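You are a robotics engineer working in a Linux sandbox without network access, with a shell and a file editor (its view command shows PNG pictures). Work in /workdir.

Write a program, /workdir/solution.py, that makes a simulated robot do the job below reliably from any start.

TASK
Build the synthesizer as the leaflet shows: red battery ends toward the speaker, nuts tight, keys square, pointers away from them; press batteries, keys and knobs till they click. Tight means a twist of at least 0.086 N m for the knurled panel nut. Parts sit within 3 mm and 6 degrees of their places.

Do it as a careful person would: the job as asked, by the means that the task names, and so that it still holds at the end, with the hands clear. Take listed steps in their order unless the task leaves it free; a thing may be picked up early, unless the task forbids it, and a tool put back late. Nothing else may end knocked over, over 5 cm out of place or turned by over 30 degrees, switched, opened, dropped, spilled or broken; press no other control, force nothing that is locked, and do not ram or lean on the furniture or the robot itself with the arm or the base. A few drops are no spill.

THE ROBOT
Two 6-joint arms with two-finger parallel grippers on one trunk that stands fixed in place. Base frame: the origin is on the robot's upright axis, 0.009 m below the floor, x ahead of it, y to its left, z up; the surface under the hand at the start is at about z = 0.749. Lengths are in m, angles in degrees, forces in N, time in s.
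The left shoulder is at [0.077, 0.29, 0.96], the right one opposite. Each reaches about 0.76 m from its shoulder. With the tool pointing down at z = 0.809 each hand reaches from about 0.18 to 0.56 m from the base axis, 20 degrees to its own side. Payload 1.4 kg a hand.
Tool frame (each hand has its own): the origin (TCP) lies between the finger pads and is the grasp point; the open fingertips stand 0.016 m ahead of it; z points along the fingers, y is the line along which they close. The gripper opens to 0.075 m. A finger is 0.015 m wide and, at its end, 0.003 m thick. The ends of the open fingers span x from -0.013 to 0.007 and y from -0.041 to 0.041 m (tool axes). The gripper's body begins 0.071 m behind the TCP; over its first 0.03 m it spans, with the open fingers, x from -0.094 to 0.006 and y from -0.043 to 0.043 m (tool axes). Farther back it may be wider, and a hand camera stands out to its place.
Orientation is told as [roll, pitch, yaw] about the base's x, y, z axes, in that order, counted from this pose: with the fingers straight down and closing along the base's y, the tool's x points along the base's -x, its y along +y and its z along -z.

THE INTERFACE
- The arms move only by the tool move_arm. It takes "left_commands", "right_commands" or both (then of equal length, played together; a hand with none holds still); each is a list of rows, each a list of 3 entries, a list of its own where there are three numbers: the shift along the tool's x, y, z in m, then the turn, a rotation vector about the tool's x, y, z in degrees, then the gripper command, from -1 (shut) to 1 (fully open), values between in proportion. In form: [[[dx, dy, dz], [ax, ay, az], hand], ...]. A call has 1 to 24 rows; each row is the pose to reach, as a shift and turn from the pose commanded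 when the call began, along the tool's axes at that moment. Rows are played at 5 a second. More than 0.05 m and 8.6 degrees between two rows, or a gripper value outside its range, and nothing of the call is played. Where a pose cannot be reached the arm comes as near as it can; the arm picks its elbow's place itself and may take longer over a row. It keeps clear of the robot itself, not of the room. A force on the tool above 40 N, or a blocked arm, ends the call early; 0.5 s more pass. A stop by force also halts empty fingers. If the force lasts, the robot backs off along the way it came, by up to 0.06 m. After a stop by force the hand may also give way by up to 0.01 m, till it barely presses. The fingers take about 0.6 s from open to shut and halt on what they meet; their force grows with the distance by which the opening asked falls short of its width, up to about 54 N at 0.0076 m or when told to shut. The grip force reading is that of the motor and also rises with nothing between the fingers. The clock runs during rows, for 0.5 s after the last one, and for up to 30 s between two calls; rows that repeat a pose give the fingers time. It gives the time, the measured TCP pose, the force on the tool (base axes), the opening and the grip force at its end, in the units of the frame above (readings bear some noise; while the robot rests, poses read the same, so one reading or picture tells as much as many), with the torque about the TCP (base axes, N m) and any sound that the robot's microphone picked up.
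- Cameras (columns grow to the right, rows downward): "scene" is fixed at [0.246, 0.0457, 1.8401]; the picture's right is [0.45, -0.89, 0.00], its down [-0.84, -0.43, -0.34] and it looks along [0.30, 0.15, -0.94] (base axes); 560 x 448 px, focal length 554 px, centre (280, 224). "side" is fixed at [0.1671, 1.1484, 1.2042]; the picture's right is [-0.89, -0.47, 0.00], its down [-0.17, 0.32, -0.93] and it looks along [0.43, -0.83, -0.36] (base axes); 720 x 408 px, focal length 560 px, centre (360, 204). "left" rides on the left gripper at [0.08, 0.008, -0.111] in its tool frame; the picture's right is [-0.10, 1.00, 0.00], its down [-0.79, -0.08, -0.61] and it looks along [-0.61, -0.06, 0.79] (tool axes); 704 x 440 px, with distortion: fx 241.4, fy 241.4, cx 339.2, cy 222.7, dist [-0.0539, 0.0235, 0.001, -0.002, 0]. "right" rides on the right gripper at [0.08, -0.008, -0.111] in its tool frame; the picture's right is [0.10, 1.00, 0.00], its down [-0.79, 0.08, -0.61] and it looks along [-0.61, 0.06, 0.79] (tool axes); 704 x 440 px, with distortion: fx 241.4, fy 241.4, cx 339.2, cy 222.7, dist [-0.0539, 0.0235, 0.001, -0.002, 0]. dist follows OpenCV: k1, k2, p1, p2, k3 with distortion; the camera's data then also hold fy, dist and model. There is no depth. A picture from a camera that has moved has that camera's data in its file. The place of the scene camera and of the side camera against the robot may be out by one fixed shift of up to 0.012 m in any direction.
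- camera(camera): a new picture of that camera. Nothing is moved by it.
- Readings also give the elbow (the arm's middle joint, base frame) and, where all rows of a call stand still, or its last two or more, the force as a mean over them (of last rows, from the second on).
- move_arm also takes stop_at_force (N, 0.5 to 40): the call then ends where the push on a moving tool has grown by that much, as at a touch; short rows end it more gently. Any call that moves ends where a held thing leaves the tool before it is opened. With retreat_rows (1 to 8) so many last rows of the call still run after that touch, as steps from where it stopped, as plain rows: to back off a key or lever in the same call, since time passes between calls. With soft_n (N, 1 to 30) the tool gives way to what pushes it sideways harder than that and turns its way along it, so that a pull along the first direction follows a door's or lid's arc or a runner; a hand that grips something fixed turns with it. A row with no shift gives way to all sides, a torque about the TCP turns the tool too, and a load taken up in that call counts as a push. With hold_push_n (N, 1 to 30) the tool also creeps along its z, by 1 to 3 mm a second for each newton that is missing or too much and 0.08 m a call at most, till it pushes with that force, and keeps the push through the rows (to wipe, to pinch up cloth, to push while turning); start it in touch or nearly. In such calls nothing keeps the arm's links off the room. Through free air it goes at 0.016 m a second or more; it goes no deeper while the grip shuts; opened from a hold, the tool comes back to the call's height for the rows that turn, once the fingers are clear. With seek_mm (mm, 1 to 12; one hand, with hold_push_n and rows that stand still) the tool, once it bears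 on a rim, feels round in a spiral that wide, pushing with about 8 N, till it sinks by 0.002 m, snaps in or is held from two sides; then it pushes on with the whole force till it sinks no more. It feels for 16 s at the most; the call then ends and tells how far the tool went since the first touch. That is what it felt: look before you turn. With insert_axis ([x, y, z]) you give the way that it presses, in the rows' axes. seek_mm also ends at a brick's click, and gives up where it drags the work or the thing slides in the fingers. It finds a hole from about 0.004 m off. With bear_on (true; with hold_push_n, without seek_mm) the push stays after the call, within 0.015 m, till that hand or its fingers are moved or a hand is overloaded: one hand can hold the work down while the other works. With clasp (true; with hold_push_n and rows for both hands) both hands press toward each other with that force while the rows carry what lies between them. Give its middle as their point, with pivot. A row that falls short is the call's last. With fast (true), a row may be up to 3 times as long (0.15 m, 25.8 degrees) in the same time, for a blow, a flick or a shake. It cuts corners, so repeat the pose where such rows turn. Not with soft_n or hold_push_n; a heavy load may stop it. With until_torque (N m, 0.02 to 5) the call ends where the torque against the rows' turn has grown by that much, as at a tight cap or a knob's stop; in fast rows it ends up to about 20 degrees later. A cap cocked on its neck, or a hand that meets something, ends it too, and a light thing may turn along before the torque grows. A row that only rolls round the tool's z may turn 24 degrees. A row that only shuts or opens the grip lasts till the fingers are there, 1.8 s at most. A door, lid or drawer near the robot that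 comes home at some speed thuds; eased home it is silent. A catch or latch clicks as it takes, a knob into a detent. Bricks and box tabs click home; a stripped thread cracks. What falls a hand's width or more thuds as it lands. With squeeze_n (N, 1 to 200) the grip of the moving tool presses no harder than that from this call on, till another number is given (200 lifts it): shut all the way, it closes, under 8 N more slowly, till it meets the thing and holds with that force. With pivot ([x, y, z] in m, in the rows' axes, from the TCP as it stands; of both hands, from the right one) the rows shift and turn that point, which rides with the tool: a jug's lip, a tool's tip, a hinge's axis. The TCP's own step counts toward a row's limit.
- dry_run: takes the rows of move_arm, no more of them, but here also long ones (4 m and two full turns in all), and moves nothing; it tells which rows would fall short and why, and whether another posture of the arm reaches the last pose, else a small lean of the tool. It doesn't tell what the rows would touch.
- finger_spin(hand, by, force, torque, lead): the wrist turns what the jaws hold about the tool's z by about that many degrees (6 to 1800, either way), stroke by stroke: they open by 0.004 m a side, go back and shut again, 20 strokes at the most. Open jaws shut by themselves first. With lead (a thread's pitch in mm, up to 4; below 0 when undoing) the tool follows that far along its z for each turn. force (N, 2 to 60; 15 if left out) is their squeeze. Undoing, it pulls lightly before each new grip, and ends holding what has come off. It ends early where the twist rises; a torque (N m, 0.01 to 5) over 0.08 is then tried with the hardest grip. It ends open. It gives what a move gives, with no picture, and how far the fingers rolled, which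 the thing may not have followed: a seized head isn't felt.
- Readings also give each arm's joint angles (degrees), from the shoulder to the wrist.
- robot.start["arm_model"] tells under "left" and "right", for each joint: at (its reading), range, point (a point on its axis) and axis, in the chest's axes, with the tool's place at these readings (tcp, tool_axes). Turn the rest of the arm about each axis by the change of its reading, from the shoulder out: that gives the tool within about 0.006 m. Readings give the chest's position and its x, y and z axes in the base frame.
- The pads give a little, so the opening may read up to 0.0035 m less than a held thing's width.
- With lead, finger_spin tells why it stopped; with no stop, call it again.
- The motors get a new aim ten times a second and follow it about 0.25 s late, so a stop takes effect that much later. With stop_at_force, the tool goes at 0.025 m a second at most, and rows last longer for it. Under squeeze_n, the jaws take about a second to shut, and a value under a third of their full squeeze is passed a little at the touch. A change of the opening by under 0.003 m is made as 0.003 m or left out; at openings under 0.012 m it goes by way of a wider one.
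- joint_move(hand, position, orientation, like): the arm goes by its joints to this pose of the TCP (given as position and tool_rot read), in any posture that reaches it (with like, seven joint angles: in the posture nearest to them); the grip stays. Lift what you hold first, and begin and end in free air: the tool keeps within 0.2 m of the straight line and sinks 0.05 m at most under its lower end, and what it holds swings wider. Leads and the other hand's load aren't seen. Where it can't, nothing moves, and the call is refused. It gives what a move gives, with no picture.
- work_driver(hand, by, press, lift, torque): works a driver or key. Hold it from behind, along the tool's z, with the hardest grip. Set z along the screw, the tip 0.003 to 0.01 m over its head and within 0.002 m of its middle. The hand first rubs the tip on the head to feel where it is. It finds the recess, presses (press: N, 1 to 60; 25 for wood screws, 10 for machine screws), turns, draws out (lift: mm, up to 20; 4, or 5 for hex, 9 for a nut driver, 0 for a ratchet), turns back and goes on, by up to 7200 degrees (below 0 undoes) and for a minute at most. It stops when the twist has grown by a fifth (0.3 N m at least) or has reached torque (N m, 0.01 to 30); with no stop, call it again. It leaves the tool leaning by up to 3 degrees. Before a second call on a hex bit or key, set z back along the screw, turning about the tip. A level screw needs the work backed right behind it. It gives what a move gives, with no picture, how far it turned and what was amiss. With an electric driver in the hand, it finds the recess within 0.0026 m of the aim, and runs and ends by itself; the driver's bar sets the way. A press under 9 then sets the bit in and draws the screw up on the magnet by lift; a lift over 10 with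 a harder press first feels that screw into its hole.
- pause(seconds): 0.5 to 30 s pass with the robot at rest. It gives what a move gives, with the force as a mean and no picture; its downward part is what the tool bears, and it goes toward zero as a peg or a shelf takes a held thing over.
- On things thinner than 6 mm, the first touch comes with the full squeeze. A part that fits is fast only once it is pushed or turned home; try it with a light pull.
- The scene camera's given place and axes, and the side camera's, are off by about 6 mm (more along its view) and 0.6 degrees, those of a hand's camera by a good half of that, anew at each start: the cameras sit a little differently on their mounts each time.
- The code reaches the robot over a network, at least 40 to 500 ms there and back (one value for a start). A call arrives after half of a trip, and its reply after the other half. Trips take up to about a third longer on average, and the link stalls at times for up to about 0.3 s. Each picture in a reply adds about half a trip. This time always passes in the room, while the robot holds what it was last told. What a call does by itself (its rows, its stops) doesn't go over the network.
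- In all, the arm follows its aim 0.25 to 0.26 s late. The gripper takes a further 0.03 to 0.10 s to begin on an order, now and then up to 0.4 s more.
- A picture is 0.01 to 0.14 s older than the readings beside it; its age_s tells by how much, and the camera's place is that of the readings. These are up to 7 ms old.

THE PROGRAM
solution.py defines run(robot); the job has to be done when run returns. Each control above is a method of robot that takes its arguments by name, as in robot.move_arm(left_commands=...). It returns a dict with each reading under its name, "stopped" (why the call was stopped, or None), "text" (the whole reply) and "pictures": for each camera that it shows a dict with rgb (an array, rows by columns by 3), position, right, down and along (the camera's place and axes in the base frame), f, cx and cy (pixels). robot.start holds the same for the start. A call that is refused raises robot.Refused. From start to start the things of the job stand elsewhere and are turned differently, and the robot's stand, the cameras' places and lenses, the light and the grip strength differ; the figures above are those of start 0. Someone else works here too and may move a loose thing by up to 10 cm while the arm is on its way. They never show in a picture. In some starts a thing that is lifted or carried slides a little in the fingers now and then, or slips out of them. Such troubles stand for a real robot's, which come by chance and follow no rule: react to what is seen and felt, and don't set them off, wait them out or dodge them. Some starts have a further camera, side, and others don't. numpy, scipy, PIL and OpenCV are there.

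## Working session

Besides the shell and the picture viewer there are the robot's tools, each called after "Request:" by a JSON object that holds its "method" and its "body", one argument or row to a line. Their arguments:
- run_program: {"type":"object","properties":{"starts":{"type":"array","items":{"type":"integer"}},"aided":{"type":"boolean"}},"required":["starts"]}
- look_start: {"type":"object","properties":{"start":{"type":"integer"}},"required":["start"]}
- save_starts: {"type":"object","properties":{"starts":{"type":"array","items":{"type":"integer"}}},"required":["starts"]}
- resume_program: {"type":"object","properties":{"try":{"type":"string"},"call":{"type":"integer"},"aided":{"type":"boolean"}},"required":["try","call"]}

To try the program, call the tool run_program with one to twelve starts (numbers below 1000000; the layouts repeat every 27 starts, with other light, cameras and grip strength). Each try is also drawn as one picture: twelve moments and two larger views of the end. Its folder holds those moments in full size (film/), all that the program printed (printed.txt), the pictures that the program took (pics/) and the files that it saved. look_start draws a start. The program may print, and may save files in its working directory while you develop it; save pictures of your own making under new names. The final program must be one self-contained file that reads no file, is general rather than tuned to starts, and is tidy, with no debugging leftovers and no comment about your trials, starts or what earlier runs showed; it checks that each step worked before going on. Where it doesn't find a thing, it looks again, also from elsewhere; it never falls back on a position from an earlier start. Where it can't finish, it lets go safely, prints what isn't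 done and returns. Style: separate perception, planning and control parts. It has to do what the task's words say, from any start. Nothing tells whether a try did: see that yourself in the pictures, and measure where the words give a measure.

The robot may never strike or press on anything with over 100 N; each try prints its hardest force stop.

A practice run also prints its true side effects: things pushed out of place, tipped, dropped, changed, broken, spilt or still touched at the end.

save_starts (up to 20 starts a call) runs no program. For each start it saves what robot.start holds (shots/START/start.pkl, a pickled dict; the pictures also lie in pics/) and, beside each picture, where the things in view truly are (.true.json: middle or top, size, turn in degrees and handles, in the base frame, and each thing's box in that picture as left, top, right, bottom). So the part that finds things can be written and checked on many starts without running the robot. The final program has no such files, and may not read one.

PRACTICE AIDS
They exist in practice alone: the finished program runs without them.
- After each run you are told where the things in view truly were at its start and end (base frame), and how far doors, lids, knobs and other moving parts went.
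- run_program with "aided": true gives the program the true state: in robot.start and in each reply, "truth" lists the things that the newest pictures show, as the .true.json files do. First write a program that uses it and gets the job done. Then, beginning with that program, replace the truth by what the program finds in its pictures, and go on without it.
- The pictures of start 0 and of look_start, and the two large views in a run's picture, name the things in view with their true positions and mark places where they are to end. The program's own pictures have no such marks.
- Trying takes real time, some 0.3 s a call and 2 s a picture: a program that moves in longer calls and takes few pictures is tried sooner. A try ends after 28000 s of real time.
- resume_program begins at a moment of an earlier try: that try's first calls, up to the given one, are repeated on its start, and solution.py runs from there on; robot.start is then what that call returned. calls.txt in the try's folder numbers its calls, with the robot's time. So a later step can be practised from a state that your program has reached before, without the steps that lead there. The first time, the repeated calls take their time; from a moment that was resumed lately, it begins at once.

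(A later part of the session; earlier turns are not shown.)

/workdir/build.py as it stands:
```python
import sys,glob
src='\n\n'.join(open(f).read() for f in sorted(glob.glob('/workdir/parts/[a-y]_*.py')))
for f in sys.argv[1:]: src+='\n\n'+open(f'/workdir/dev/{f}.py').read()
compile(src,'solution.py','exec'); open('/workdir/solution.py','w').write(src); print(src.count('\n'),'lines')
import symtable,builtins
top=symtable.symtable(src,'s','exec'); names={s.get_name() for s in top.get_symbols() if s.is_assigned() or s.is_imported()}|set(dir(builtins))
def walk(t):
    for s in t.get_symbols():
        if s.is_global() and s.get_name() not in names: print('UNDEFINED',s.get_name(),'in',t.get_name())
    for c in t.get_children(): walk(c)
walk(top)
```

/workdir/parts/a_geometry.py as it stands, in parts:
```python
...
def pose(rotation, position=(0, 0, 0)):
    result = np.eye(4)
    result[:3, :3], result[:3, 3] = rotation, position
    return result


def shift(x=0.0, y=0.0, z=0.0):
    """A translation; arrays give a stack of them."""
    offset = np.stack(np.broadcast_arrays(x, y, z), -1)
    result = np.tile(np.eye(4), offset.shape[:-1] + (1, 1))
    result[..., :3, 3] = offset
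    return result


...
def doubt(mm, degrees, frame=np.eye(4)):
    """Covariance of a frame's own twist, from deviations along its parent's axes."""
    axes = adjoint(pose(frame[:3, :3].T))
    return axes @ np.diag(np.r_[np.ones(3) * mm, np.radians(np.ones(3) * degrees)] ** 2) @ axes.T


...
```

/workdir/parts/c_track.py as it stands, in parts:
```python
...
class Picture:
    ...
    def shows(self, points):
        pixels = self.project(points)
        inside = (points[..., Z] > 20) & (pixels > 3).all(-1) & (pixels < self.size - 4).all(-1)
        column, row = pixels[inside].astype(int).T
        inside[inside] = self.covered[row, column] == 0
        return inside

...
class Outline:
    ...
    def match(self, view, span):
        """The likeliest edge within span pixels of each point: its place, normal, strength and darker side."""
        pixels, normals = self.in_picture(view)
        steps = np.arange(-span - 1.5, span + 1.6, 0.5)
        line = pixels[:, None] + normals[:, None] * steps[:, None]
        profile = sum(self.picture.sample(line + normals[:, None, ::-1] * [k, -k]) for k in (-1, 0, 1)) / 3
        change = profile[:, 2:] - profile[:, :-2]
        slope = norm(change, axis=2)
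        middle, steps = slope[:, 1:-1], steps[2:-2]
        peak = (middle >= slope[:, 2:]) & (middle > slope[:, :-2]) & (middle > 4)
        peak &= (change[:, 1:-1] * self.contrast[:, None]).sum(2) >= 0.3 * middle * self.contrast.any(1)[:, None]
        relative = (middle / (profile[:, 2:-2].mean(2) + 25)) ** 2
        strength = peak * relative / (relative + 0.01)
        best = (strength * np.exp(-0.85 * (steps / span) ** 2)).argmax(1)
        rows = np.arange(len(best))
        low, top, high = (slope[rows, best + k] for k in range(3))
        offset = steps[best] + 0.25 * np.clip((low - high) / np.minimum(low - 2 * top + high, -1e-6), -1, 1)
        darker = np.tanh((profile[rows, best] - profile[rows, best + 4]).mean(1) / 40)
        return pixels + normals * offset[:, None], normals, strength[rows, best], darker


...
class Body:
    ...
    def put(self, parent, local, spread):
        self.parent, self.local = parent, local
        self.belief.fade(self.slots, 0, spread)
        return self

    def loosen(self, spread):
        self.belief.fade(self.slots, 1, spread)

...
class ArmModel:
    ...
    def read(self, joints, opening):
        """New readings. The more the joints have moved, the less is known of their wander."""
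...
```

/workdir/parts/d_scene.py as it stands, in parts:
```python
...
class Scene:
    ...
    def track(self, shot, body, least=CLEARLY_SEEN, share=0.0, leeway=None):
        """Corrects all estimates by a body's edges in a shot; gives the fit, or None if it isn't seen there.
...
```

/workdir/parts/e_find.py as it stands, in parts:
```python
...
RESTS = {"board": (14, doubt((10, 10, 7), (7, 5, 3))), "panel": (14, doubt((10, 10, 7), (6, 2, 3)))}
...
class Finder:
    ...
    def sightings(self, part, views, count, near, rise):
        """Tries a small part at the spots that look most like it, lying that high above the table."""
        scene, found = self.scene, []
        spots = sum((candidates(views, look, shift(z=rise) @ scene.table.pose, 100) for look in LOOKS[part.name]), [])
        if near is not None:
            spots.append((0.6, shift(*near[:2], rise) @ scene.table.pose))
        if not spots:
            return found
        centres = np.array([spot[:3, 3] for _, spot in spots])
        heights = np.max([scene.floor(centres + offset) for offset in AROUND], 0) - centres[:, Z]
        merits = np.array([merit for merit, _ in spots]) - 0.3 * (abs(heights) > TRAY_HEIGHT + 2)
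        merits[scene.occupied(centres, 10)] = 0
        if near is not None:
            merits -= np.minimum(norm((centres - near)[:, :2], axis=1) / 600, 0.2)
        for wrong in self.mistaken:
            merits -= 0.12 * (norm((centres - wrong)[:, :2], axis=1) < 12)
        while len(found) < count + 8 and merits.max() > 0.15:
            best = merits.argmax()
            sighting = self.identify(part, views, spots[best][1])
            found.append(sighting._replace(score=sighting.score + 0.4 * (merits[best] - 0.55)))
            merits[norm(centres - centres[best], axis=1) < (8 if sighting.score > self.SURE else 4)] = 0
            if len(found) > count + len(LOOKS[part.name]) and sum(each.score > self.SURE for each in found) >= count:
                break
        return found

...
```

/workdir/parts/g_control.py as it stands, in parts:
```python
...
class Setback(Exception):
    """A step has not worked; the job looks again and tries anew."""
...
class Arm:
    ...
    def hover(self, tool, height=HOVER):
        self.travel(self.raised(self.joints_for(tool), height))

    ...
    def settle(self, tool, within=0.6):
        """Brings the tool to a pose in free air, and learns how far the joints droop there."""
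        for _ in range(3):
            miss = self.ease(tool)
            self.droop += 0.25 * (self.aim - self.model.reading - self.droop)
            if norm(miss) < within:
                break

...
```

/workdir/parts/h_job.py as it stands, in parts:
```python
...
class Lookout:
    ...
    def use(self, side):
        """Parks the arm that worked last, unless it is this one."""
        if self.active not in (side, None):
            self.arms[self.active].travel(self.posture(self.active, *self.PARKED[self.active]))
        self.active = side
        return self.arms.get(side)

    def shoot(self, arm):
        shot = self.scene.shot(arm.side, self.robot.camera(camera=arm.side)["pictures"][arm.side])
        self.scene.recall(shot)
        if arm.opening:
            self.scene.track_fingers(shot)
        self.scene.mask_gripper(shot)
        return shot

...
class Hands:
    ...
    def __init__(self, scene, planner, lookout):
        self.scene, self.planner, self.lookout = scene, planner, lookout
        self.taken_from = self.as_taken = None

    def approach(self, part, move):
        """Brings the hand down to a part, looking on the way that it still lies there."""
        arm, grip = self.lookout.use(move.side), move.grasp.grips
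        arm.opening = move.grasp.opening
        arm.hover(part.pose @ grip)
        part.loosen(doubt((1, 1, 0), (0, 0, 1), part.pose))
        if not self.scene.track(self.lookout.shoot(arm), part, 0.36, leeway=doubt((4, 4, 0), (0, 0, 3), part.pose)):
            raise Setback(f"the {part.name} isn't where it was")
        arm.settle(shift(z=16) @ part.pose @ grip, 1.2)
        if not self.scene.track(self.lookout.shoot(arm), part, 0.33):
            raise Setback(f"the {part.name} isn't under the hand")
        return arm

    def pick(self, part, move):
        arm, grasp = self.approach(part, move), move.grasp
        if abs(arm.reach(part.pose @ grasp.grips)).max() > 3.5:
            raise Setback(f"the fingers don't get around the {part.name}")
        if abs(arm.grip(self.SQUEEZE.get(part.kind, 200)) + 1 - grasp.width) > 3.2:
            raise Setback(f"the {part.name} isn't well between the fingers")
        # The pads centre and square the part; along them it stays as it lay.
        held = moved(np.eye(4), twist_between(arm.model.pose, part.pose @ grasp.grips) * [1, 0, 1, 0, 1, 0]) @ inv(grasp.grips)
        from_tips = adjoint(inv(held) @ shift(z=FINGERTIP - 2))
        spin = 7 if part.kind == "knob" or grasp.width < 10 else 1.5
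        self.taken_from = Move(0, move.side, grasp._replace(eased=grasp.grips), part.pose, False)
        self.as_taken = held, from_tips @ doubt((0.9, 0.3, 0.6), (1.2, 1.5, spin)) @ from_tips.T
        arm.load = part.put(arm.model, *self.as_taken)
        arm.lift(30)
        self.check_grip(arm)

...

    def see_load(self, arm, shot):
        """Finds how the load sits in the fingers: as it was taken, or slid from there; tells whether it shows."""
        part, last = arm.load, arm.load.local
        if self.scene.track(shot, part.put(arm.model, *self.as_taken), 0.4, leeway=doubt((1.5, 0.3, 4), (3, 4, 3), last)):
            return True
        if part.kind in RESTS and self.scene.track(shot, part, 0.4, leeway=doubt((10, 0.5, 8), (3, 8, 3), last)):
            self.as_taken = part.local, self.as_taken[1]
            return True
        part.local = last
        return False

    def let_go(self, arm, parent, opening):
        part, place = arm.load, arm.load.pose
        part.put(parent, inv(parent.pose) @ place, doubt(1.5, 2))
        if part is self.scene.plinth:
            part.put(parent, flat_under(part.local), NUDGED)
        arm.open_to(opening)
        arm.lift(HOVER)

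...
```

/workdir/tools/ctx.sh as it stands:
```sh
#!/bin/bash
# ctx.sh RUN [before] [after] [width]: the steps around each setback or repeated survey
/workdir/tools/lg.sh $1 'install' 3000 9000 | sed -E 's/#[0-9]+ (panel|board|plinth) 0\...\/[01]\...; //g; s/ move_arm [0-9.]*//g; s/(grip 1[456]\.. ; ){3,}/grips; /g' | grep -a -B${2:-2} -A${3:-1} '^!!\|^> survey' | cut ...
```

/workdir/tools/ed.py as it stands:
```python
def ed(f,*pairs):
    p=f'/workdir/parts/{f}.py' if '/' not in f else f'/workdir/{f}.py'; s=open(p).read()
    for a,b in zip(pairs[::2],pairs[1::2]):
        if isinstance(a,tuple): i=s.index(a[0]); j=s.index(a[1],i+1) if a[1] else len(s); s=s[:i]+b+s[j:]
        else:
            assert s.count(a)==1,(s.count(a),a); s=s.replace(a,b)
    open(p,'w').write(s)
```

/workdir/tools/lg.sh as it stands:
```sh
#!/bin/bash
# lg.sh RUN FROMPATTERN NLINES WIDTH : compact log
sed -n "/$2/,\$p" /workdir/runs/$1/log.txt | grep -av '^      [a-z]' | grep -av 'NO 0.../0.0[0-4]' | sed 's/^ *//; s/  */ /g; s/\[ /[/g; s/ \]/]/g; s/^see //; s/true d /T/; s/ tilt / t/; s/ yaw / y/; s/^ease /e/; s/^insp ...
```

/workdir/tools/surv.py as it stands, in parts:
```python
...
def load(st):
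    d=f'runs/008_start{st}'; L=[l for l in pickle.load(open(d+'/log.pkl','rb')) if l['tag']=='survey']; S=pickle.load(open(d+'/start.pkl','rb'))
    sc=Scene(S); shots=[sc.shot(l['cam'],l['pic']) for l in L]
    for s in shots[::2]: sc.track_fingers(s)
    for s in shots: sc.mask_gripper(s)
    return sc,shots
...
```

View /tmp/a.png

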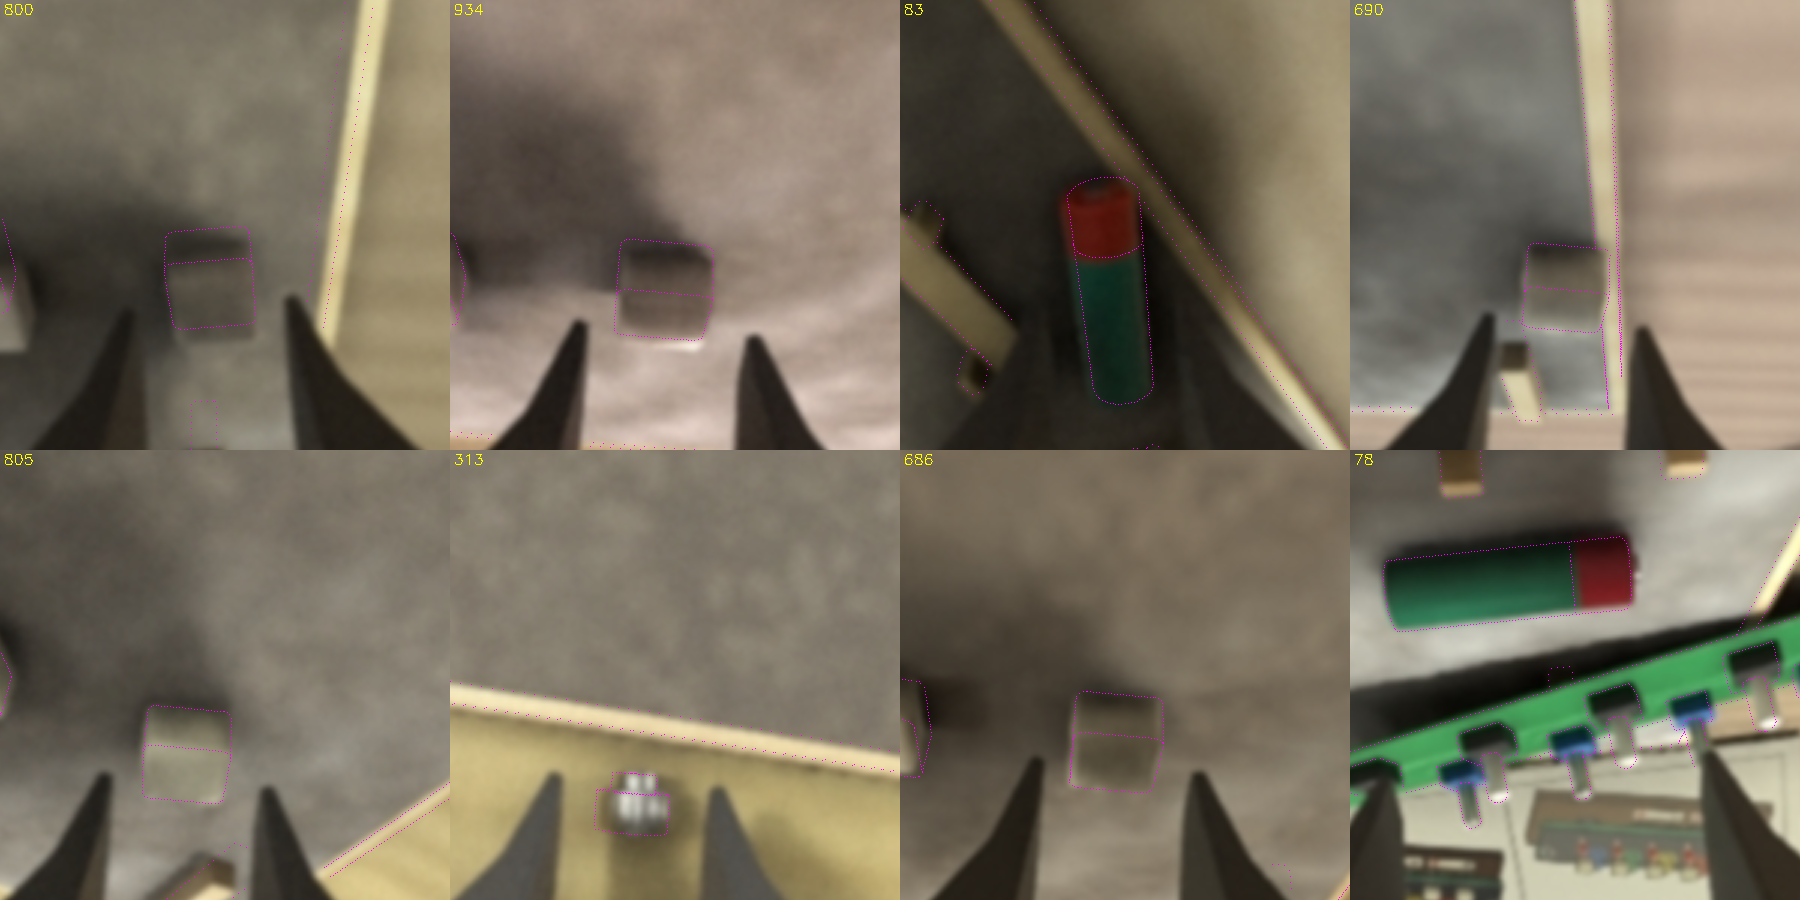

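```bash
cd /workdir && cat > /tmp/e.py <<'EOF'
exec(open('tools/ed.py').read())
ed('c_track',
'''        peak &= (change[:, 1:-1] * self.contrast[:, None]).sum(2) >= 0.3 * middle * self.contrast.any(1)[:, None]
''','''        # In shadow the brightness may change the wrong way, but the hue still changes as it should.
        hue = (profile - profile.mean(2, keepdims=True)) / (profile.mean(2, keepdims=True) + 25)
        in_colour, in_hue = (np.einsum("ijk,ik->ij", a, self.contrast) for a in (change[:, 1:-1], hue[:, 3:-1] - hue[:, 1:-3]))
        peak &= (in_colour >= 0.3 * middle * self.contrast.any(1)[:, None]) | (in_hue > 0.03)
''')
EOF
cp parts/c_track.py /tmp/c_track.bak; python /tmp/e.py; cat /tmp/sp.txt; time python tools/appr.py h 023 025
```

```text
battery      92 pos [0.62 0.64 0.67 0.71] neg [0. 0. 0.]
blue knob    41 pos [0.63 0.66 0.68 0.73] neg [0.06 0.15 0.29]
green knob   53 pos [0.63 0.65 0.67 0.71] neg [0.05 0.14 0.16]
key          295 pos [0.41 0.47 0.6  0.69] neg [0.07 0.17 0.25]
nut          78 pos [0.44 0.46 0.52 0.59] neg [0.06 0.2  0.32]
red knob     48 pos [0.62 0.63 0.67 0.71] neg [0.07 0.15 0.17]
speaker      45 pos [0.55 0.62 0.64 0.7 ] neg [0. 0. 0.]
yellow knob  42 pos [0.57 0.64 0.67 0.71] neg [0.05 0.19 0.22]
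34#690 key 0.34; 34#746 key 0.37; 37#434 nut 0.24; 40#800 key 0.32; 40#934 key 0.36; 40#957 key 0.33; 40#983 key 0.36; 40#1005 key 0.37; 40#1059 key 0.40; 49#943 key 0.03; 45#686 key 0.36; 45#733 key 0.02; 46#125 speaker 0.12; 48#367 nut 0.02; 50#654 green knob 0.07; 51#143 speaker 0.39; 52#662 blue knob 0.12; 52#838 key 0.38; 55#313 nut 0.36; 55#805 key 0.30; 55#920 key 0.02; 55#932 key 0.35;
real	1m4.130s
user	1m0.931s
sys	0m1.115s
```

```bash
cd /workdir && cat > /tmp/e.py <<'EOF'
exec(open('tools/ed.py').read())
ed('h_job',
('    def approach(self, part, move):','    def pick('),
'''    def approach(self, part, move):
        """Brings the hand down to a part, looking on the way that it still lies there.

        A part that was missed here before and then found here again only hides in the hand's shadow.
        """
        arm, grip, where = self.lookout.use(move.side), move.grasp.grips, part.pose[:3, 3]
        arm.opening = move.grasp.opening
        arm.hover(part.pose @ grip)
        part.loosen(doubt((1, 1, 0), (0, 0, 1), part.pose))
        seen = self.scene.track(self.lookout.shoot(arm), part, 0.36, leeway=doubt((4, 4, 0), (0, 0, 3), part.pose))
        if not seen and all(norm(where - earlier) > 8 for earlier in self.missed):
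            self.missed.append(where)
            raise Setback(f"the {part.name} isn't where it was")
        arm.settle(shift(z=16) @ part.pose @ grip, 1.2)
        self.scene.track(self.lookout.shoot(arm), part, 0.36)
        return arm

''',
'''        self.taken_from = self.as_taken = None
''','''        self.taken_from = self.as_taken = None
        self.missed = []
''')
ed('e_find','''        for wrong in self.mistaken:
            merits -= 0.12 * (norm((centres - wrong)[:, :2], axis=1) < 12)
''','''        merits -= 0.12 * np.minimum(sum(norm((centres - wrong)[:, :2], axis=1) < 12 for wrong in self.mistaken), 2)
''')
EOF
python /tmp/e.py; python build.py log job; sleep 60; cat /tmp/sp.txt
```

```text
2280 lines
21 34 pl[328.  96.]-90 1 panel[ 647. -134.]:rD8,rD6,rr6x26,lF0x0
23 37 pl[328. 276.]-90 0 battery[416. 659.]:lr11,lF0
29 45 pl[292. 228.]-90 1 nut[185.  -8.]:INF
31 48 pl[412. 252.]-90 0 board[717. 586.]:lr16x42,lF0x0
39 32 pl[292. 204.]-90 0 nut[184.  27.]:INF
40 34 pl[340.  96.]-90 1 panel[ 655. -118.]:rD10,rD7,rr7x46,lF0x0
42 37 pl[340. 216.]-75 0 battery[352. 612.]:lr10,lF0 panel[634. -68.]:lD8,lr9x-67,lF0x0
54 53 pl[400. 252.]-90 0 battery[643. 534.]:lr9,lF0 board[726. 531.]:lr14x44,lF0x0
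55 55 pl[340. 204.]-105 1 battery[602. 607.]:lr14,lF0 board[721. 433.]:lr11x45,lF0x0
56 63 pl[388. 132.]-105 0 key[ 551. -327.]:rr10,lF0
61 37 pl[292. 252.]-90 0 battery[322. 659.]:lr10,lF0
68 46 pl[328. 156.]-105 0 key[565.  72.]:rr12,lF0
72 52 pl[388. 240.]-90 1 battery[498. 654.]:lF13
73 53 pl[328.  36.]-105 1 battery[660. 515.]:lr9,lF0 board[743. 515.]:lr16x42,rF1x-0
74 55 pl[340.  72.]-105 1 battery[569. 569.]:lr12,lF0
79 35 pl[328.  84.]-90 0 panel[ 639. -200.]:rD9,rD6,rr6x5,lF0x0
80 37 pl[340. 204.]-90 0 battery[430. 586.]:lr10,lF0
87 46 pl[328. 168.]-105 0 battery[561. 585.]:lr11,lF0 key[562.  58.]:rr11,lF0
92 53 pl[340.  12.]-105 1 board[750. 491.]:lr16x42,rF1x-0
93 55 pl[364. 144.]-105 1 battery[599. 570.]:lr14,lF0 board[727. 403.]:lr11x42,lF0x0 nut[384. -41.]:rr10,rF0
99 37 pl[292. 240.]-90 0 battery[354. 639.]:lr10,lF0
106 46 pl[328. 240.]-105 0 battery[551. 607.]:lr12,lF0
107 48 pl[412. 204.]-90 1 board[697. 582.]:lr12x2,lF1x0
108 50 pl[352. 144.]-105 0 battery[589. 599.]:lr11,lF0
110 52 pl[364. 276.]-90 1 battery[452. 708.]:lF14
112 55 pl[376. 252.]-45 0 nut[294. -17.]:lr10,lF0
share over 10/15/25 [np.float64(0.27), np.float64(0.08), np.float64(0.02)]

real	8m49.093s
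user	15m5.887s
sys	0m11.578s
```

```bash
cd /workdir && tools/lg.sh 025_start55 'install batt' 13 420 | sed -E 's/#[0-9]+ (panel|board|plinth) 0\...\/[01]\...; //g'; for s in 50 52; do tools/ctx.sh 025_start$s 1 1 | grep -a -B2 -A1 'well\|under'; done
```

```text
> install battery #69 t154; 
> inspect battery #69 t154; sight battery 0 0.60@536,566,t0; in table [536.4 566. 15.9] [63.9 0.5 0.][T[-7.6 -0. 6.4] y-0.1 t9]; 
> pick battery Move(5.1 left w14 t15 x-3 final to [336. 311. 776.] -90) #75 t165; #77 battery 0.53/0.89; e8 [-1.2 0.4 -4.2] ; e8 [2.8 1.1 6.2] ; e8 [3.7 0.8 9.3] ; #81 battery 0.46/0.86; e8 [-0.2 2.2 3.6] ; grip 16.4 ; 
!! pick Setback the battery isn't well between the fingers #85; 
> inspect battery #87 t196; sight battery 0 0.49@533,568,t0 0.01@547,569,t0; in table [532.6 567.6 15.6] [76.8 0.1 0.][T[-10.4 0.6 5.7] y-0.2 t18]; 
> pick battery Move(10.5 left w14 t15 x-3 final to [336. 311. 776.] -90) #93 t208; #95 battery 0.56/0.86; e8 [-0.7 -0.4 -2.6] ; e8 [-1.4 -0.6 -5.7] ; e8 [2. 1.4 4.5] ; #99 battery 0.38/0.86; e8 [2.1 1.1 3.9] ; grip 16.4 ; 
!! pick Setback the battery isn't well between the fingers #105; 
> inspect battery #107 t240; sight battery 0 0.52@533,567,t0 -0.05@544,570,t0; in table [533.4 566.7 15.3] [77.3 0.5 -0.][T[-10.6 1.7 5.] y0.3 t9]; 
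> pick battery Move(7.1 left w50 t20 x0 relay to [448. 276. 754.] 120) #113 t252; #115 battery 0.56/0.87; e8 [-1.9 -1.3 -2.2] ; e8 [-2.5 0. -5.3] ; #119 battery 0.50/0.86; grip 49.7 ; 
> lay battery Move(7.1 left w50 t20 x0 relay to [448. 276. 754.] 120) #124 t279; #126 battery 0.91/0.72; see_load True [-1.8 0.7 1.9 0.7 0.2 -0.3]; e5 [-2.1 0.1 0.3] ; 
> inspect battery #129 t292; sight battery 0 0.70@444,275,t1 0.50@442,274,t0; in table [444. 274.9 5.6] [121. 0.6 0.][T[-10. -0.1 2.9] y-0.0 t9]; 
> pick battery Move(0.5 left w14 t0 x0 final to [336. 310. 775.] -90) #135 t302; #137 battery 0.71/0.89; e8 [-2.6 0.3 -0.5] ; #141 battery 0.64/0.88; grip 12.9 ; 
--
> pick key Move(0.6 left w18 t0 x0 final to [344. 122. 807.] 180) #1026 t2424; #1028 key 0.88/0.90; #1031 key 0.76/0.87; e8 [-0.2 -1.9 1.5] ; e8 [-0.6 -1.9 1.6] ; grip 23.0 ; 
!! pick Setback the key isn't well between the fingers #1034; 
> inspect key #1036 t2450; sight key 0 0.57@345,133,t0 -0.13@420,222,t90; in table [345.2 131.1 59.8] [-92.3 -2.4 0.4][T[-5.8 -0.9 4.7] y-0.3 t0]; sits False [-8.9 1.1 -3.4 0.4 -2.4 -1.8] [T[-5.8 -0.9 4.7] y-0.3 t0]; 
--
> lay key Move(2.8 right w18 t20 x0 relay to [292. 0. 738.] 180) #841 t1880; #843 key 0.53/0.43; see_load True [-5. -0.1 -10.3 -0.4 -1. -0.3]; e5 [3.3 4.7 10.7] ; 
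!! lay Setback something lies under the key #844; 
> lay key Move(0.0 right w18 t20 x0 relay to [525. -81. 745.] 100) #845 t1891; #847 key 0.54/0.50; see_load True [-1.3 -0. -0.3 -0.2 2.1 0.5]; e5 [-0.4 0.5 0.5] ; 
```

```bash
cd /workdir && cat > /tmp/e.py <<'EOF'
exec(open('tools/ed.py').read())
ed('h_job',
('    def see_load(self, arm, shot):','    def let_go'),
'''    def see_load(self, arm, shot):
        """Finds how the load sits in the fingers: as it was taken, or slid down from there; tells whether it shows."""
        part, last, (taken, spread) = arm.load, arm.load.local, self.as_taken
        seen = self.scene.track(shot, part.put(arm.model, taken, spread), 0.4, leeway=doubt((1.5, 0.3, 4), (3, 4, 3), last))
        if part.kind not in RESTS:
            seen = seen and (part.local - taken)[Z, 3] > -5
        elif not seen:
            seen = self.scene.track(shot, part, 0.4, leeway=doubt((10, 0.5, 8), (3, 8, 3), last))
            self.as_taken = part.local, spread
        if not seen:
            part.put(arm.model, last, spread)
        return bool(seen)

''')
EOF
python /tmp/e.py; python build.py log job; rm -rf runs/023_start3[1245] runs/025_start4[568]
```

```text
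2282 lines
```

Request:
{"method": "run_program", "body": {
  "starts": [44,53,71,80,82,76,98,107,75,90],
  "aided": true
}}

```text
start 44: the program ran to its end; ended at 2220 s after 989 calls; force stops 0; side effects: none; picture: runs/026_start44/film.png
truly, at the start (base frame, m): synthesizer plinth middle [0.517, 0.168, 0.778], turned -3.0 degrees; speaker middle [0.497, 0.412, 0.76], turned 127.0 degrees; circuit board middle [0.664, 0.512, 0.776], turned -90.0 degrees; front panel middle [0.64, -0.06, 0.765], turned -97.0 degrees; battery middle [0.467, 0.568, 0.756], turned -28.0 degrees; battery middle [0.439, 0.546, 0.752], turned -106.0 degrees; knurled panel nut middle [0.393, -0.035, 0.752], turned -143.0 degrees; knurled panel nut middle [0.453, -0.113, 0.76], turned 177.0 degrees; key cap middle [0.595, 0.058, 0.76], turned -140.0 degrees; key cap middle [0.571, 0.01, 0.76], turned -165.0 degrees; key cap middle [0.56, -0.05, 0.76], turned -97.0 degrees; key cap middle [0.554, -0.1, 0.76], turned -97.0 degrees; key cap middle [0.548, -0.15, 0.76], turned -97.0 degrees; red knob middle [0.483, -0.183, 0.754], turned 13.0 degrees; yellow knob middle [0.516, 0.017, 0.761], turned 28.0 degrees; green knob middle [0.349, 0.03, 0.753], turned 33.0 degrees
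truly, at the end (base frame, m): synthesizer plinth middle [0.416, 0.276, 0.778], turned -76.0 degrees; speaker middle [0.433, 0.21, 0.773], turned 107.0 degrees; circuit board middle [0.415, 0.276, 0.8], turned -76.0 degrees; front panel middle [0.415, 0.277, 0.799], turned -76.0 degrees; battery middle [0.399, 0.344, 0.774], turned -76.0 degrees; battery middle [0.414, 0.284, 0.774], turned -76.0 degrees; knurled panel nut middle [0.387, 0.391, 0.807], turned 29.0 degrees; knurled panel nut middle [0.444, 0.162, 0.807], turned -112.0 degrees; key cap middle [0.383, 0.35, 0.809], turned -166.0 degrees; key cap middle [0.392, 0.311, 0.809], turned -76.0 degrees; key cap middle [0.402, 0.273, 0.809], turned -76.0 degrees; key cap middle [0.411, 0.234, 0.809], turned -77.0 degrees; key cap middle [0.421, 0.195, 0.809], turned -76.0 degrees; red knob middle [0.414, 0.337, 0.809], turned -75.0 degrees; yellow knob middle [0.423, 0.298, 0.809], turned -74.0 degrees; green knob middle [0.433, 0.26, 0.809], turned -78.0 degrees

start 53: the program ran to its end; ended at 2253 s after 986 calls; force stops 1, the hardest at 40 N; side effects: none; picture: runs/026_start53/film.png
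truly, at the start (base frame, m): synthesizer plinth middle [0.448, 0.224, 0.783], turned -168.0 degrees; speaker middle [0.522, 0.383, 0.768], turned -2.0 degrees; circuit board middle [0.73, 0.545, 0.778], turned -92.0 degrees; front panel middle [0.625, -0.108, 0.769], turned -103.0 degrees; battery middle [0.648, 0.541, 0.765], turned 75.0 degrees; battery middle [0.492, 0.527, 0.757], turned -101.0 degrees; knurled panel nut middle [0.453, 0.066, 0.764], turned -99.0 degrees; knurled panel nut middle [0.467, -0.186, 0.764], turned -99.0 degrees; key cap middle [0.592, -0.001, 0.764], turned 6.0 degrees; key cap middle [0.559, -0.04, 0.764], turned -103.0 degrees; key cap middle [0.547, -0.089, 0.764], turned -103.0 degrees; key cap middle [0.52, -0.225, 0.76], turned -99.0 degrees; key cap middle [0.541, -0.176, 0.764], turned -114.0 degrees; red knob middle [0.466, -0.058, 0.766], turned -65.0 degrees; yellow knob middle [0.387, -0.04, 0.759], turned 84.0 degrees; green knob middle [0.387, -0.165, 0.766], turned -116.0 degrees
truly, at the end (base frame, m): synthesizer plinth middle [0.332, 0.031, 0.783], turned -106.0 degrees; speaker middle [0.313, -0.035, 0.778], turned -87.0 degrees; circuit board middle [0.332, 0.031, 0.804], turned -106.0 degrees; front panel middle [0.333, 0.031, 0.803], turned -106.0 degrees; battery middle [0.351, 0.098, 0.779], turned -106.0 degrees; battery middle [0.334, 0.039, 0.78], turned -106.0 degrees; knurled panel nut middle [0.365, 0.144, 0.811], turned 170.0 degrees; knurled panel nut middle [0.3, -0.083, 0.811], turned -78.0 degrees; key cap middle [0.341, 0.112, 0.813], turned -105.0 degrees; key cap middle [0.33, 0.073, 0.813], turned -16.0 degrees; key cap middle [0.319, 0.035, 0.813], turned -15.0 degrees; key cap middle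 [0.297, -0.042, 0.813], turned 74.0 degrees; key cap middle [0.308, -0.004, 0.813], turned -15.0 degrees; red knob middle [0.361, 0.085, 0.813], turned -106.0 degrees; yellow knob middle [0.35, 0.046, 0.813], turned -107.0 degrees; green knob middle [0.339, 0.008, 0.813], turned -105.0 degrees

start 71: the program ran to its end; ended at 2613 s after 1021 calls; force stops 0; side effects: none; picture: runs/026_start71/film.png
truly, at the start (base frame, m): synthesizer plinth middle [0.517, 0.168, 0.778], turned -3.0 degrees; speaker middle [0.497, 0.412, 0.76], turned 127.0 degrees; circuit board middle [0.664, 0.511, 0.776], turned -90.0 degrees; front panel middle [0.64, -0.06, 0.765], turned -97.0 degrees; battery middle [0.467, 0.568, 0.756], turned -28.0 degrees; battery middle [0.439, 0.545, 0.752], turned -106.0 degrees; knurled panel nut middle [0.393, -0.035, 0.752], turned -143.0 degrees; knurled panel nut middle [0.453, -0.113, 0.76], turned 177.0 degrees; key cap middle [0.595, 0.058, 0.76], turned -140.0 degrees; key cap middle [0.571, 0.01, 0.76], turned -165.0 degrees; key cap middle [0.56, -0.05, 0.76], turned -97.0 degrees; key cap middle [0.554, -0.1, 0.76], turned -97.0 degrees; key cap middle [0.548, -0.15, 0.76], turned -97.0 degrees; red knob middle [0.483, -0.183, 0.754], turned 13.0 degrees; yellow knob middle [0.516, 0.017, 0.761], turned 28.0 degrees; green knob middle [0.349, 0.03, 0.753], turned 33.0 degrees
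truly, at the end (base frame, m): synthesizer plinth middle [0.419, 0.278, 0.778], turned -77.0 degrees; speaker middle [0.435, 0.212, 0.773], turned 122.0 degrees; circuit board middle [0.419, 0.278, 0.8], turned -77.0 degrees; front panel middle [0.418, 0.279, 0.799], turned -77.0 degrees; battery middle [0.403, 0.346, 0.774], turned -77.0 degrees; battery middle [0.417, 0.286, 0.774], turned -77.0 degrees; knurled panel nut middle [0.392, 0.393, 0.807], turned -151.0 degrees; knurled panel nut middle [0.445, 0.163, 0.807], turned -101.0 degrees; key cap middle [0.387, 0.353, 0.809], turned -167.0 degrees; key cap middle [0.396, 0.314, 0.809], turned -76.0 degrees; key cap middle [0.405, 0.275, 0.809], turned -77.0 degrees; key cap middle [0.414, 0.236, 0.809], turned -77.0 degrees; key cap middle [0.423, 0.197, 0.809], turned -77.0 degrees; red knob middle [0.418, 0.34, 0.809], turned -77.0 degrees; yellow knob middle [0.427, 0.301, 0.809], turned -75.0 degrees; green knob middle [0.436, 0.262, 0.809], turned -77.0 degrees

start 80: the program ran to its end; ended at 3017 s after 1200 calls; force stops 1, the hardest at 40 N; side effects: none; picture: runs/026_start80/film.png
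truly, at the start (base frame, m): synthesizer plinth middle [0.448, 0.224, 0.783], turned -168.0 degrees; speaker middle [0.522, 0.383, 0.768], turned -2.0 degrees; circuit board middle [0.73, 0.545, 0.778], turned -92.0 degrees; front panel middle [0.625, -0.108, 0.769], turned -103.0 degrees; battery middle [0.648, 0.541, 0.765], turned 75.0 degrees; battery middle [0.492, 0.527, 0.757], turned -101.0 degrees; knurled panel nut middle [0.453, 0.066, 0.764], turned -99.0 degrees; knurled panel nut middle [0.467, -0.186, 0.764], turned -99.0 degrees; key cap middle [0.592, -0.001, 0.764], turned 6.0 degrees; key cap middle [0.559, -0.04, 0.764], turned -103.0 degrees; key cap middle [0.547, -0.089, 0.764], turned -103.0 degrees; key cap middle [0.52, -0.225, 0.76], turned -99.0 degrees; key cap middle [0.541, -0.176, 0.764], turned -114.0 degrees; red knob middle [0.466, -0.058, 0.766], turned -65.0 degrees; yellow knob middle [0.387, -0.04, 0.759], turned 84.0 degrees; green knob middle [0.387, -0.165, 0.766], turned -116.0 degrees
truly, at the end (base frame, m): synthesizer plinth middle [0.327, 0.029, 0.783], turned -104.0 degrees; speaker middle [0.309, -0.037, 0.778], turned 87.0 degrees; circuit board middle [0.326, 0.029, 0.804], turned -105.0 degrees; front panel middle [0.327, 0.03, 0.803], turned -105.0 degrees; battery middle [0.344, 0.097, 0.779], turned -104.0 degrees; battery middle [0.329, 0.037, 0.78], turned -103.0 degrees; knurled panel nut middle [0.356, 0.143, 0.811], turned 172.0 degrees; knurled panel nut middle [0.297, -0.085, 0.811], turned -77.0 degrees; key cap middle [0.333, 0.11, 0.813], turned -104.0 degrees; key cap middle [0.448, -0.13, 0.767], turned -180.0 degrees; key cap middle [0.313, 0.032, 0.813], turned 166.0 degrees; key cap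 middle [0.293, -0.045, 0.813], turned 167.0 degrees; key cap middle [0.303, -0.007, 0.813], turned -14.0 degrees; red knob middle [0.354, 0.083, 0.813], turned -104.0 degrees; yellow knob middle [0.344, 0.045, 0.813], turned -105.0 degrees; green knob middle [0.334, 0.006, 0.813], turned -104.0 degrees
SKIPPED key
SKIPPED key

start 82: the program ran to its end; ended at 2295 s after 976 calls; force stops 0; side effects: none; picture: runs/026_start82/film.png
truly, at the start (base frame, m): synthesizer plinth middle [0.47, 0.173, 0.775], turned -15.0 degrees; speaker middle [0.555, 0.404, 0.76], turned 165.0 degrees; circuit board middle [0.675, 0.399, 0.768], turned -111.0 degrees; front panel middle [0.574, -0.118, 0.762], turned -101.0 degrees; battery middle [0.544, 0.566, 0.757], turned 64.0 degrees; battery middle [0.457, 0.389, 0.757], turned -177.0 degrees; knurled panel nut middle [0.35, -0.159, 0.757], turned -2.0 degrees; knurled panel nut middle [0.336, -0.047, 0.75], turned 86.0 degrees; key cap middle [0.522, -0.093, 0.757], turned 119.0 degrees; key cap middle [0.402, 0.06, 0.752], turned 64.0 degrees; key cap middle [0.528, -0.043, 0.757], turned 105.0 degrees; key cap middle [0.486, -0.152, 0.757], turned -101.0 degrees; key cap middle [0.476, -0.201, 0.757], turned -101.0 degrees; red knob middle [0.503, 0.049, 0.751], turned 175.0 degrees; yellow knob middle [0.269, -0.109, 0.75], turned -107.0 degrees; green knob middle [0.468, -0.06, 0.758], turned -65.0 degrees
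truly, at the end (base frame, m): synthesizer plinth middle [0.342, 0.242, 0.775], turned -92.0 degrees; speaker middle [0.341, 0.174, 0.77], turned 39.0 degrees; circuit board middle [0.341, 0.243, 0.796], turned -92.0 degrees; front panel middle [0.341, 0.243, 0.795], turned -92.0 degrees; battery middle [0.344, 0.312, 0.771], turned -91.0 degrees; battery middle [0.342, 0.25, 0.773], turned -91.0 degrees; knurled panel nut middle [0.339, 0.124, 0.803], turned 120.0 degrees; knurled panel nut middle [0.345, 0.36, 0.803], turned 69.0 degrees; key cap middle [0.327, 0.243, 0.806], turned 179.0 degrees; key cap middle [0.329, 0.323, 0.806], turned -92.0 degrees; key cap middle [0.328, 0.283, 0.806], turned 178.0 degrees; key cap middle [0.326, 0.203, 0.806], turned 179.0 degrees; key cap middle [0.325, 0.163, 0.806], turned 177.0 degrees; red knob middle [0.356, 0.302, 0.806], turned -89.0 degrees; yellow knob middle [0.355, 0.262, 0.806], turned -91.0 degrees; green knob middle [0.354, 0.222, 0.806], turned -91.0 degrees

start 76: the program ran to its end; ended at 2175 s after 962 calls; force stops 0; side effects: none; picture: runs/026_start76/film.png
truly, at the start (base frame, m): synthesizer plinth middle [0.495, 0.123, 0.764], turned -4.0 degrees; speaker middle [0.621, 0.51, 0.745], turned 134.0 degrees; circuit board middle [0.74, 0.313, 0.761], turned -117.0 degrees; front panel middle [0.65, -0.243, 0.751], turned -105.0 degrees; battery middle [0.535, 0.284, 0.746], turned -53.0 degrees; battery middle [0.694, 0.388, 0.746], turned -151.0 degrees; knurled panel nut middle [0.442, -0.315, 0.746], turned -78.0 degrees; knurled panel nut middle [0.356, -0.111, 0.738], turned 34.0 degrees; key cap middle [0.602, -0.08, 0.738], turned 157.0 degrees; key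 cap middle [0.619, -0.15, 0.746], turned 113.0 degrees; key cap middle [0.572, -0.222, 0.746], turned -105.0 degrees; key cap middle [0.56, -0.27, 0.746], turned -105.0 degrees; key cap middle [0.547, -0.319, 0.746], turned -105.0 degrees; red knob middle [0.418, -0.236, 0.747], turned 13.0 degrees; yellow knob middle [0.455, -0.255, 0.747], turned -67.0 degrees; green knob middle [0.438, -0.185, 0.747], turned 71.0 degrees
truly, at the end (base frame, m): synthesizer plinth middle [0.402, 0.1, 0.764], turned -105.0 degrees; speaker middle [0.384, 0.034, 0.759], turned -72.0 degrees; circuit board middle [0.402, 0.1, 0.785], turned -105.0 degrees; front panel middle [0.402, 0.1, 0.784], turned -105.0 degrees; battery middle [0.404, 0.107, 0.76], turned -105.0 degrees; battery middle [0.42, 0.167, 0.76], turned -105.0 degrees; knurled panel nut middle [0.372, -0.014, 0.792], turned -80.0 degrees; knurled panel nut middle [0.433, 0.214, 0.792], turned -84.0 degrees; key cap middle [0.41, 0.18, 0.794], turned 166.0 degrees; key cap middle [0.399, 0.142, 0.794], turned 75.0 degrees; key cap middle [0.389, 0.103, 0.794], turned 166.0 degrees; key cap middle [0.378, 0.065, 0.794], turned 165.0 degrees; key cap middle [0.368, 0.026, 0.794], turned -15.0 degrees; red knob middle [0.431, 0.154, 0.795], turned -104.0 degrees; yellow knob middle [0.42, 0.115, 0.795], turned -106.0 degrees; green knob middle [0.41, 0.077, 0.795], turned -105.0 degrees

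start 98: the program ran to its end; ended at 2386 s after 1035 calls; force stops 0; side effects: none; picture: runs/026_start98/film.png
truly, at the start (base frame, m): synthesizer plinth middle [0.517, 0.168, 0.778], turned -3.0 degrees; speaker middle [0.497, 0.412, 0.76], turned 127.0 degrees; circuit board middle [0.664, 0.511, 0.776], turned -90.0 degrees; front panel middle [0.64, -0.06, 0.765], turned -97.0 degrees; battery middle [0.467, 0.568, 0.756], turned -28.0 degrees; battery middle [0.439, 0.545, 0.752], turned -106.0 degrees; knurled panel nut middle [0.393, -0.035, 0.752], turned -143.0 degrees; knurled panel nut middle [0.453, -0.113, 0.76], turned 177.0 degrees; key cap middle [0.595, 0.058, 0.76], turned -140.0 degrees; key cap middle [0.571, 0.01, 0.76], turned -165.0 degrees; key cap middle [0.56, -0.05, 0.76], turned -97.0 degrees; key cap middle [0.554, -0.1, 0.76], turned -97.0 degrees; key cap middle [0.548, -0.15, 0.76], turned -97.0 degrees; red knob middle [0.483, -0.183, 0.754], turned 13.0 degrees; yellow knob middle [0.516, 0.017, 0.761], turned 28.0 degrees; green knob middle [0.349, 0.03, 0.753], turned 33.0 degrees
truly, at the end (base frame, m): synthesizer plinth middle [0.415, 0.274, 0.778], turned -75.0 degrees; speaker middle [0.433, 0.209, 0.773], turned 130.0 degrees; circuit board middle [0.414, 0.274, 0.8], turned -75.0 degrees; front panel middle [0.414, 0.275, 0.799], turned -75.0 degrees; battery middle [0.396, 0.342, 0.775], turned -74.0 degrees; battery middle [0.412, 0.282, 0.774], turned -75.0 degrees; knurled panel nut middle [0.383, 0.388, 0.806], turned -131.0 degrees; knurled panel nut middle [0.446, 0.161, 0.807], turned -96.0 degrees; key cap middle [0.379, 0.348, 0.809], turned -164.0 degrees; key cap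 middle [0.39, 0.309, 0.809], turned -75.0 degrees; key cap middle [0.4, 0.271, 0.809], turned -75.0 degrees; key cap middle [0.411, 0.232, 0.809], turned -74.0 degrees; key cap middle [0.421, 0.193, 0.809], turned -75.0 degrees; red knob middle [0.411, 0.336, 0.809], turned -73.0 degrees; yellow knob middle [0.421, 0.297, 0.809], turned -73.0 degrees; green knob middle [0.432, 0.258, 0.809], turned -77.0 degrees

start 107: the program ran to its end; ended at 2340 s after 939 calls; force stops 0; side effects: none; picture: runs/026_start107/film.png
truly, at the start (base frame, m): synthesizer plinth middle [0.448, 0.224, 0.783], turned -168.0 degrees; speaker middle [0.522, 0.383, 0.768], turned -2.0 degrees; circuit board middle [0.731, 0.545, 0.778], turned -93.0 degrees; front panel middle [0.625, -0.108, 0.769], turned -103.0 degrees; battery middle [0.648, 0.541, 0.765], turned 75.0 degrees; battery middle [0.492, 0.527, 0.757], turned -101.0 degrees; knurled panel nut middle [0.453, 0.066, 0.764], turned -99.0 degrees; knurled panel nut middle [0.466, -0.186, 0.764], turned -99.0 degrees; key cap middle [0.592, -0.001, 0.764], turned 6.0 degrees; key cap middle [0.559, -0.041, 0.764], turned -103.0 degrees; key cap middle [0.547, -0.089, 0.764], turned -103.0 degrees; key cap middle [0.52, -0.225, 0.76], turned -99.0 degrees; key cap middle [0.541, -0.176, 0.764], turned -114.0 degrees; red knob middle [0.466, -0.058, 0.766], turned -65.0 degrees; yellow knob middle [0.387, -0.04, 0.759], turned 84.0 degrees; green knob middle [0.387, -0.165, 0.766], turned -116.0 degrees
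truly, at the end (base frame, m): synthesizer plinth middle [0.329, 0.03, 0.783], turned -105.0 degrees; speaker middle [0.311, -0.036, 0.778], turned -88.0 degrees; circuit board middle [0.329, 0.03, 0.804], turned -106.0 degrees; front panel middle [0.33, 0.031, 0.803], turned -106.0 degrees; battery middle [0.348, 0.098, 0.779], turned -106.0 degrees; battery middle [0.332, 0.038, 0.78], turned -105.0 degrees; knurled panel nut middle [0.361, 0.144, 0.811], turned 173.0 degrees; knurled panel nut middle [0.298, -0.084, 0.811], turned 143.0 degrees; key cap middle [0.337, 0.111, 0.813], turned -105.0 degrees; key cap middle [0.326, 0.073, 0.813], turned -15.0 degrees; key cap middle [0.316, 0.034, 0.813], turned -15.0 degrees; key cap middle [0.294, -0.043, 0.813], turned 75.0 degrees; key cap middle [0.305, -0.004, 0.813], turned -20.0 degrees; red knob middle [0.358, 0.085, 0.813], turned -108.0 degrees; yellow knob middle [0.347, 0.046, 0.813], turned -107.0 degrees; green knob middle [0.336, 0.008, 0.813], turned -105.0 degrees

start 75: the program ran to its end; ended at 4301 s after 2092 calls; force stops 2, the hardest at 41 N; side effects: none; picture: runs/026_start75/film.png
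truly, at the start (base frame, m): synthesizer plinth middle [0.464, 0.23, 0.763], turned -166.0 degrees; speaker middle [0.495, 0.557, 0.748], turned -50.0 degrees; circuit board middle [0.662, 0.589, 0.758], turned -79.0 degrees; front panel middle [0.588, -0.142, 0.75], turned -103.0 degrees; battery middle [0.475, 0.433, 0.745], turned 151.0 degrees; battery middle [0.488, 0.476, 0.745], turned 156.0 degrees; knurled panel nut middle [0.456, 0.011, 0.745], turned 121.0 degrees; knurled panel nut middle [0.443, -0.178, 0.745], turned -99.0 degrees; key cap middle [0.546, -0.004, 0.745], turned -42.0 degrees; key cap middle [0.521, -0.076, 0.745], turned -103.0 degrees; key cap middle [0.509, -0.136, 0.745], turned -3.0 degrees; key cap middle [0.523, -0.174, 0.745], turned -10.0 degrees; key cap middle [0.493, -0.232, 0.745], turned -64.0 degrees; red knob middle [0.338, -0.095, 0.739], turned -117.0 degrees; yellow knob middle [0.35, -0.172, 0.746], turned -48.0 degrees; green knob middle [0.381, -0.136, 0.746], turned 78.0 degrees
truly, at the end (base frame, m): synthesizer plinth middle [0.306, 0.099, 0.763], turned -106.0 degrees; speaker middle [0.287, 0.035, 0.758], turned 67.0 degrees; circuit board middle [0.222, 0.2, 0.772], turned -173.0 degrees; front panel middle [0.222, 0.199, 0.771], turned -173.0 degrees; battery middle [0.308, 0.107, 0.759], turned -105.0 degrees; battery middle [0.319, 0.18, 0.769], turned 35.0 degrees; knurled panel nut middle [0.339, 0.213, 0.794], turned 131.0 degrees; knurled panel nut middle [0.441, -0.176, 0.745], turned -102.0 degrees; key cap middle [0.463, -0.209, 0.745], turned -119.0 degrees; key cap middle [0.383, 0.361, 0.737], turned -88.0 degrees; key cap middle [0.397, 0.24, 0.737], turned 31.0 degrees; key cap middle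 [0.444, 0.314, 0.737], turned -60.0 degrees; key cap middle [0.343, 0.005, 0.737], turned 1.0 degrees; red knob middle [0.301, -0.055, 0.739], turned -7.0 degrees; yellow knob middle [0.393, -0.175, 0.746], turned -119.0 degrees; green knob middle [0.428, -0.115, 0.746], turned -149.0 degrees
SKIPPED nut
SKIPPED nut
SKIPPED red knob
SKIPPED yellow knob
SKIPPED green knob
SKIPPED blue knob
SKIPPED key
SKIPPED key
SKIPPED key
SKIPPED key
SKIPPED key
CRASH

start 90: the program ran to its end; ended at 2335 s after 1031 calls; force stops 1, the hardest at 40 N; side effects: none; picture: runs/026_start90/film.png
truly, at the start (base frame, m): synthesizer plinth middle [0.383, 0.135, 0.769], turned 154.0 degrees; speaker middle [0.401, 0.417, 0.746], turned 10.0 degrees; circuit board middle [0.662, 0.419, 0.761], turned -112.0 degrees; front panel middle [0.634, -0.188, 0.755], turned -93.0 degrees; battery middle [0.382, 0.301, 0.743], turned 140.0 degrees; battery middle [0.436, 0.51, 0.751], turned 13.0 degrees; knurled panel nut middle [0.527, -0.109, 0.75], turned 116.0 degrees; knurled panel nut middle [0.34, -0.147, 0.742], turned -1.0 degrees; key cap middle [0.395, -0.033, 0.742], turned 46.0 degrees; key cap middle [0.466, -0.036, 0.742], turned -159.0 degrees; key cap middle [0.554, -0.162, 0.75], turned 70.0 degrees; key cap middle [0.568, -0.059, 0.75], turned -17.0 degrees; key cap middle [0.539, -0.329, 0.745], turned -19.0 degrees; red knob middle [0.321, -0.045, 0.744], turned 80.0 degrees; yellow knob middle [0.453, -0.274, 0.752], turned 151.0 degrees; green knob middle [0.499, -0.325, 0.744], turned -80.0 degrees
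truly, at the end (base frame, m): synthesizer plinth middle [0.334, 0.136, 0.769], turned -90.0 degrees; speaker middle [0.334, 0.068, 0.764], turned 49.0 degrees; circuit board middle [0.334, 0.136, 0.79], turned -91.0 degrees; front panel middle [0.334, 0.137, 0.789], turned -91.0 degrees; battery middle [0.335, 0.206, 0.765], turned -90.0 degrees; battery middle [0.334, 0.144, 0.765], turned -90.0 degrees; knurled panel nut middle [0.335, 0.254, 0.797], turned -169.0 degrees; knurled panel nut middle [0.333, 0.018, 0.797], turned -68.0 degrees; key cap middle [0.321, 0.217, 0.799], turned 179.0 degrees; key cap middle [0.321, 0.177, 0.799], turned 90.0 degrees; key cap middle [0.32, 0.097, 0.799], turned 90.0 degrees; key cap middle [0.32, 0.137, 0.799], turned 0.0 degrees; key cap middle [0.319, 0.057, 0.799], turned 90.0 degrees; red knob middle [0.348, 0.196, 0.799], turned -88.0 degrees; yellow knob middle [0.347, 0.156, 0.799], turned -88.0 degrees; green knob middle [0.347, 0.116, 0.799], turned -91.0 degrees
```

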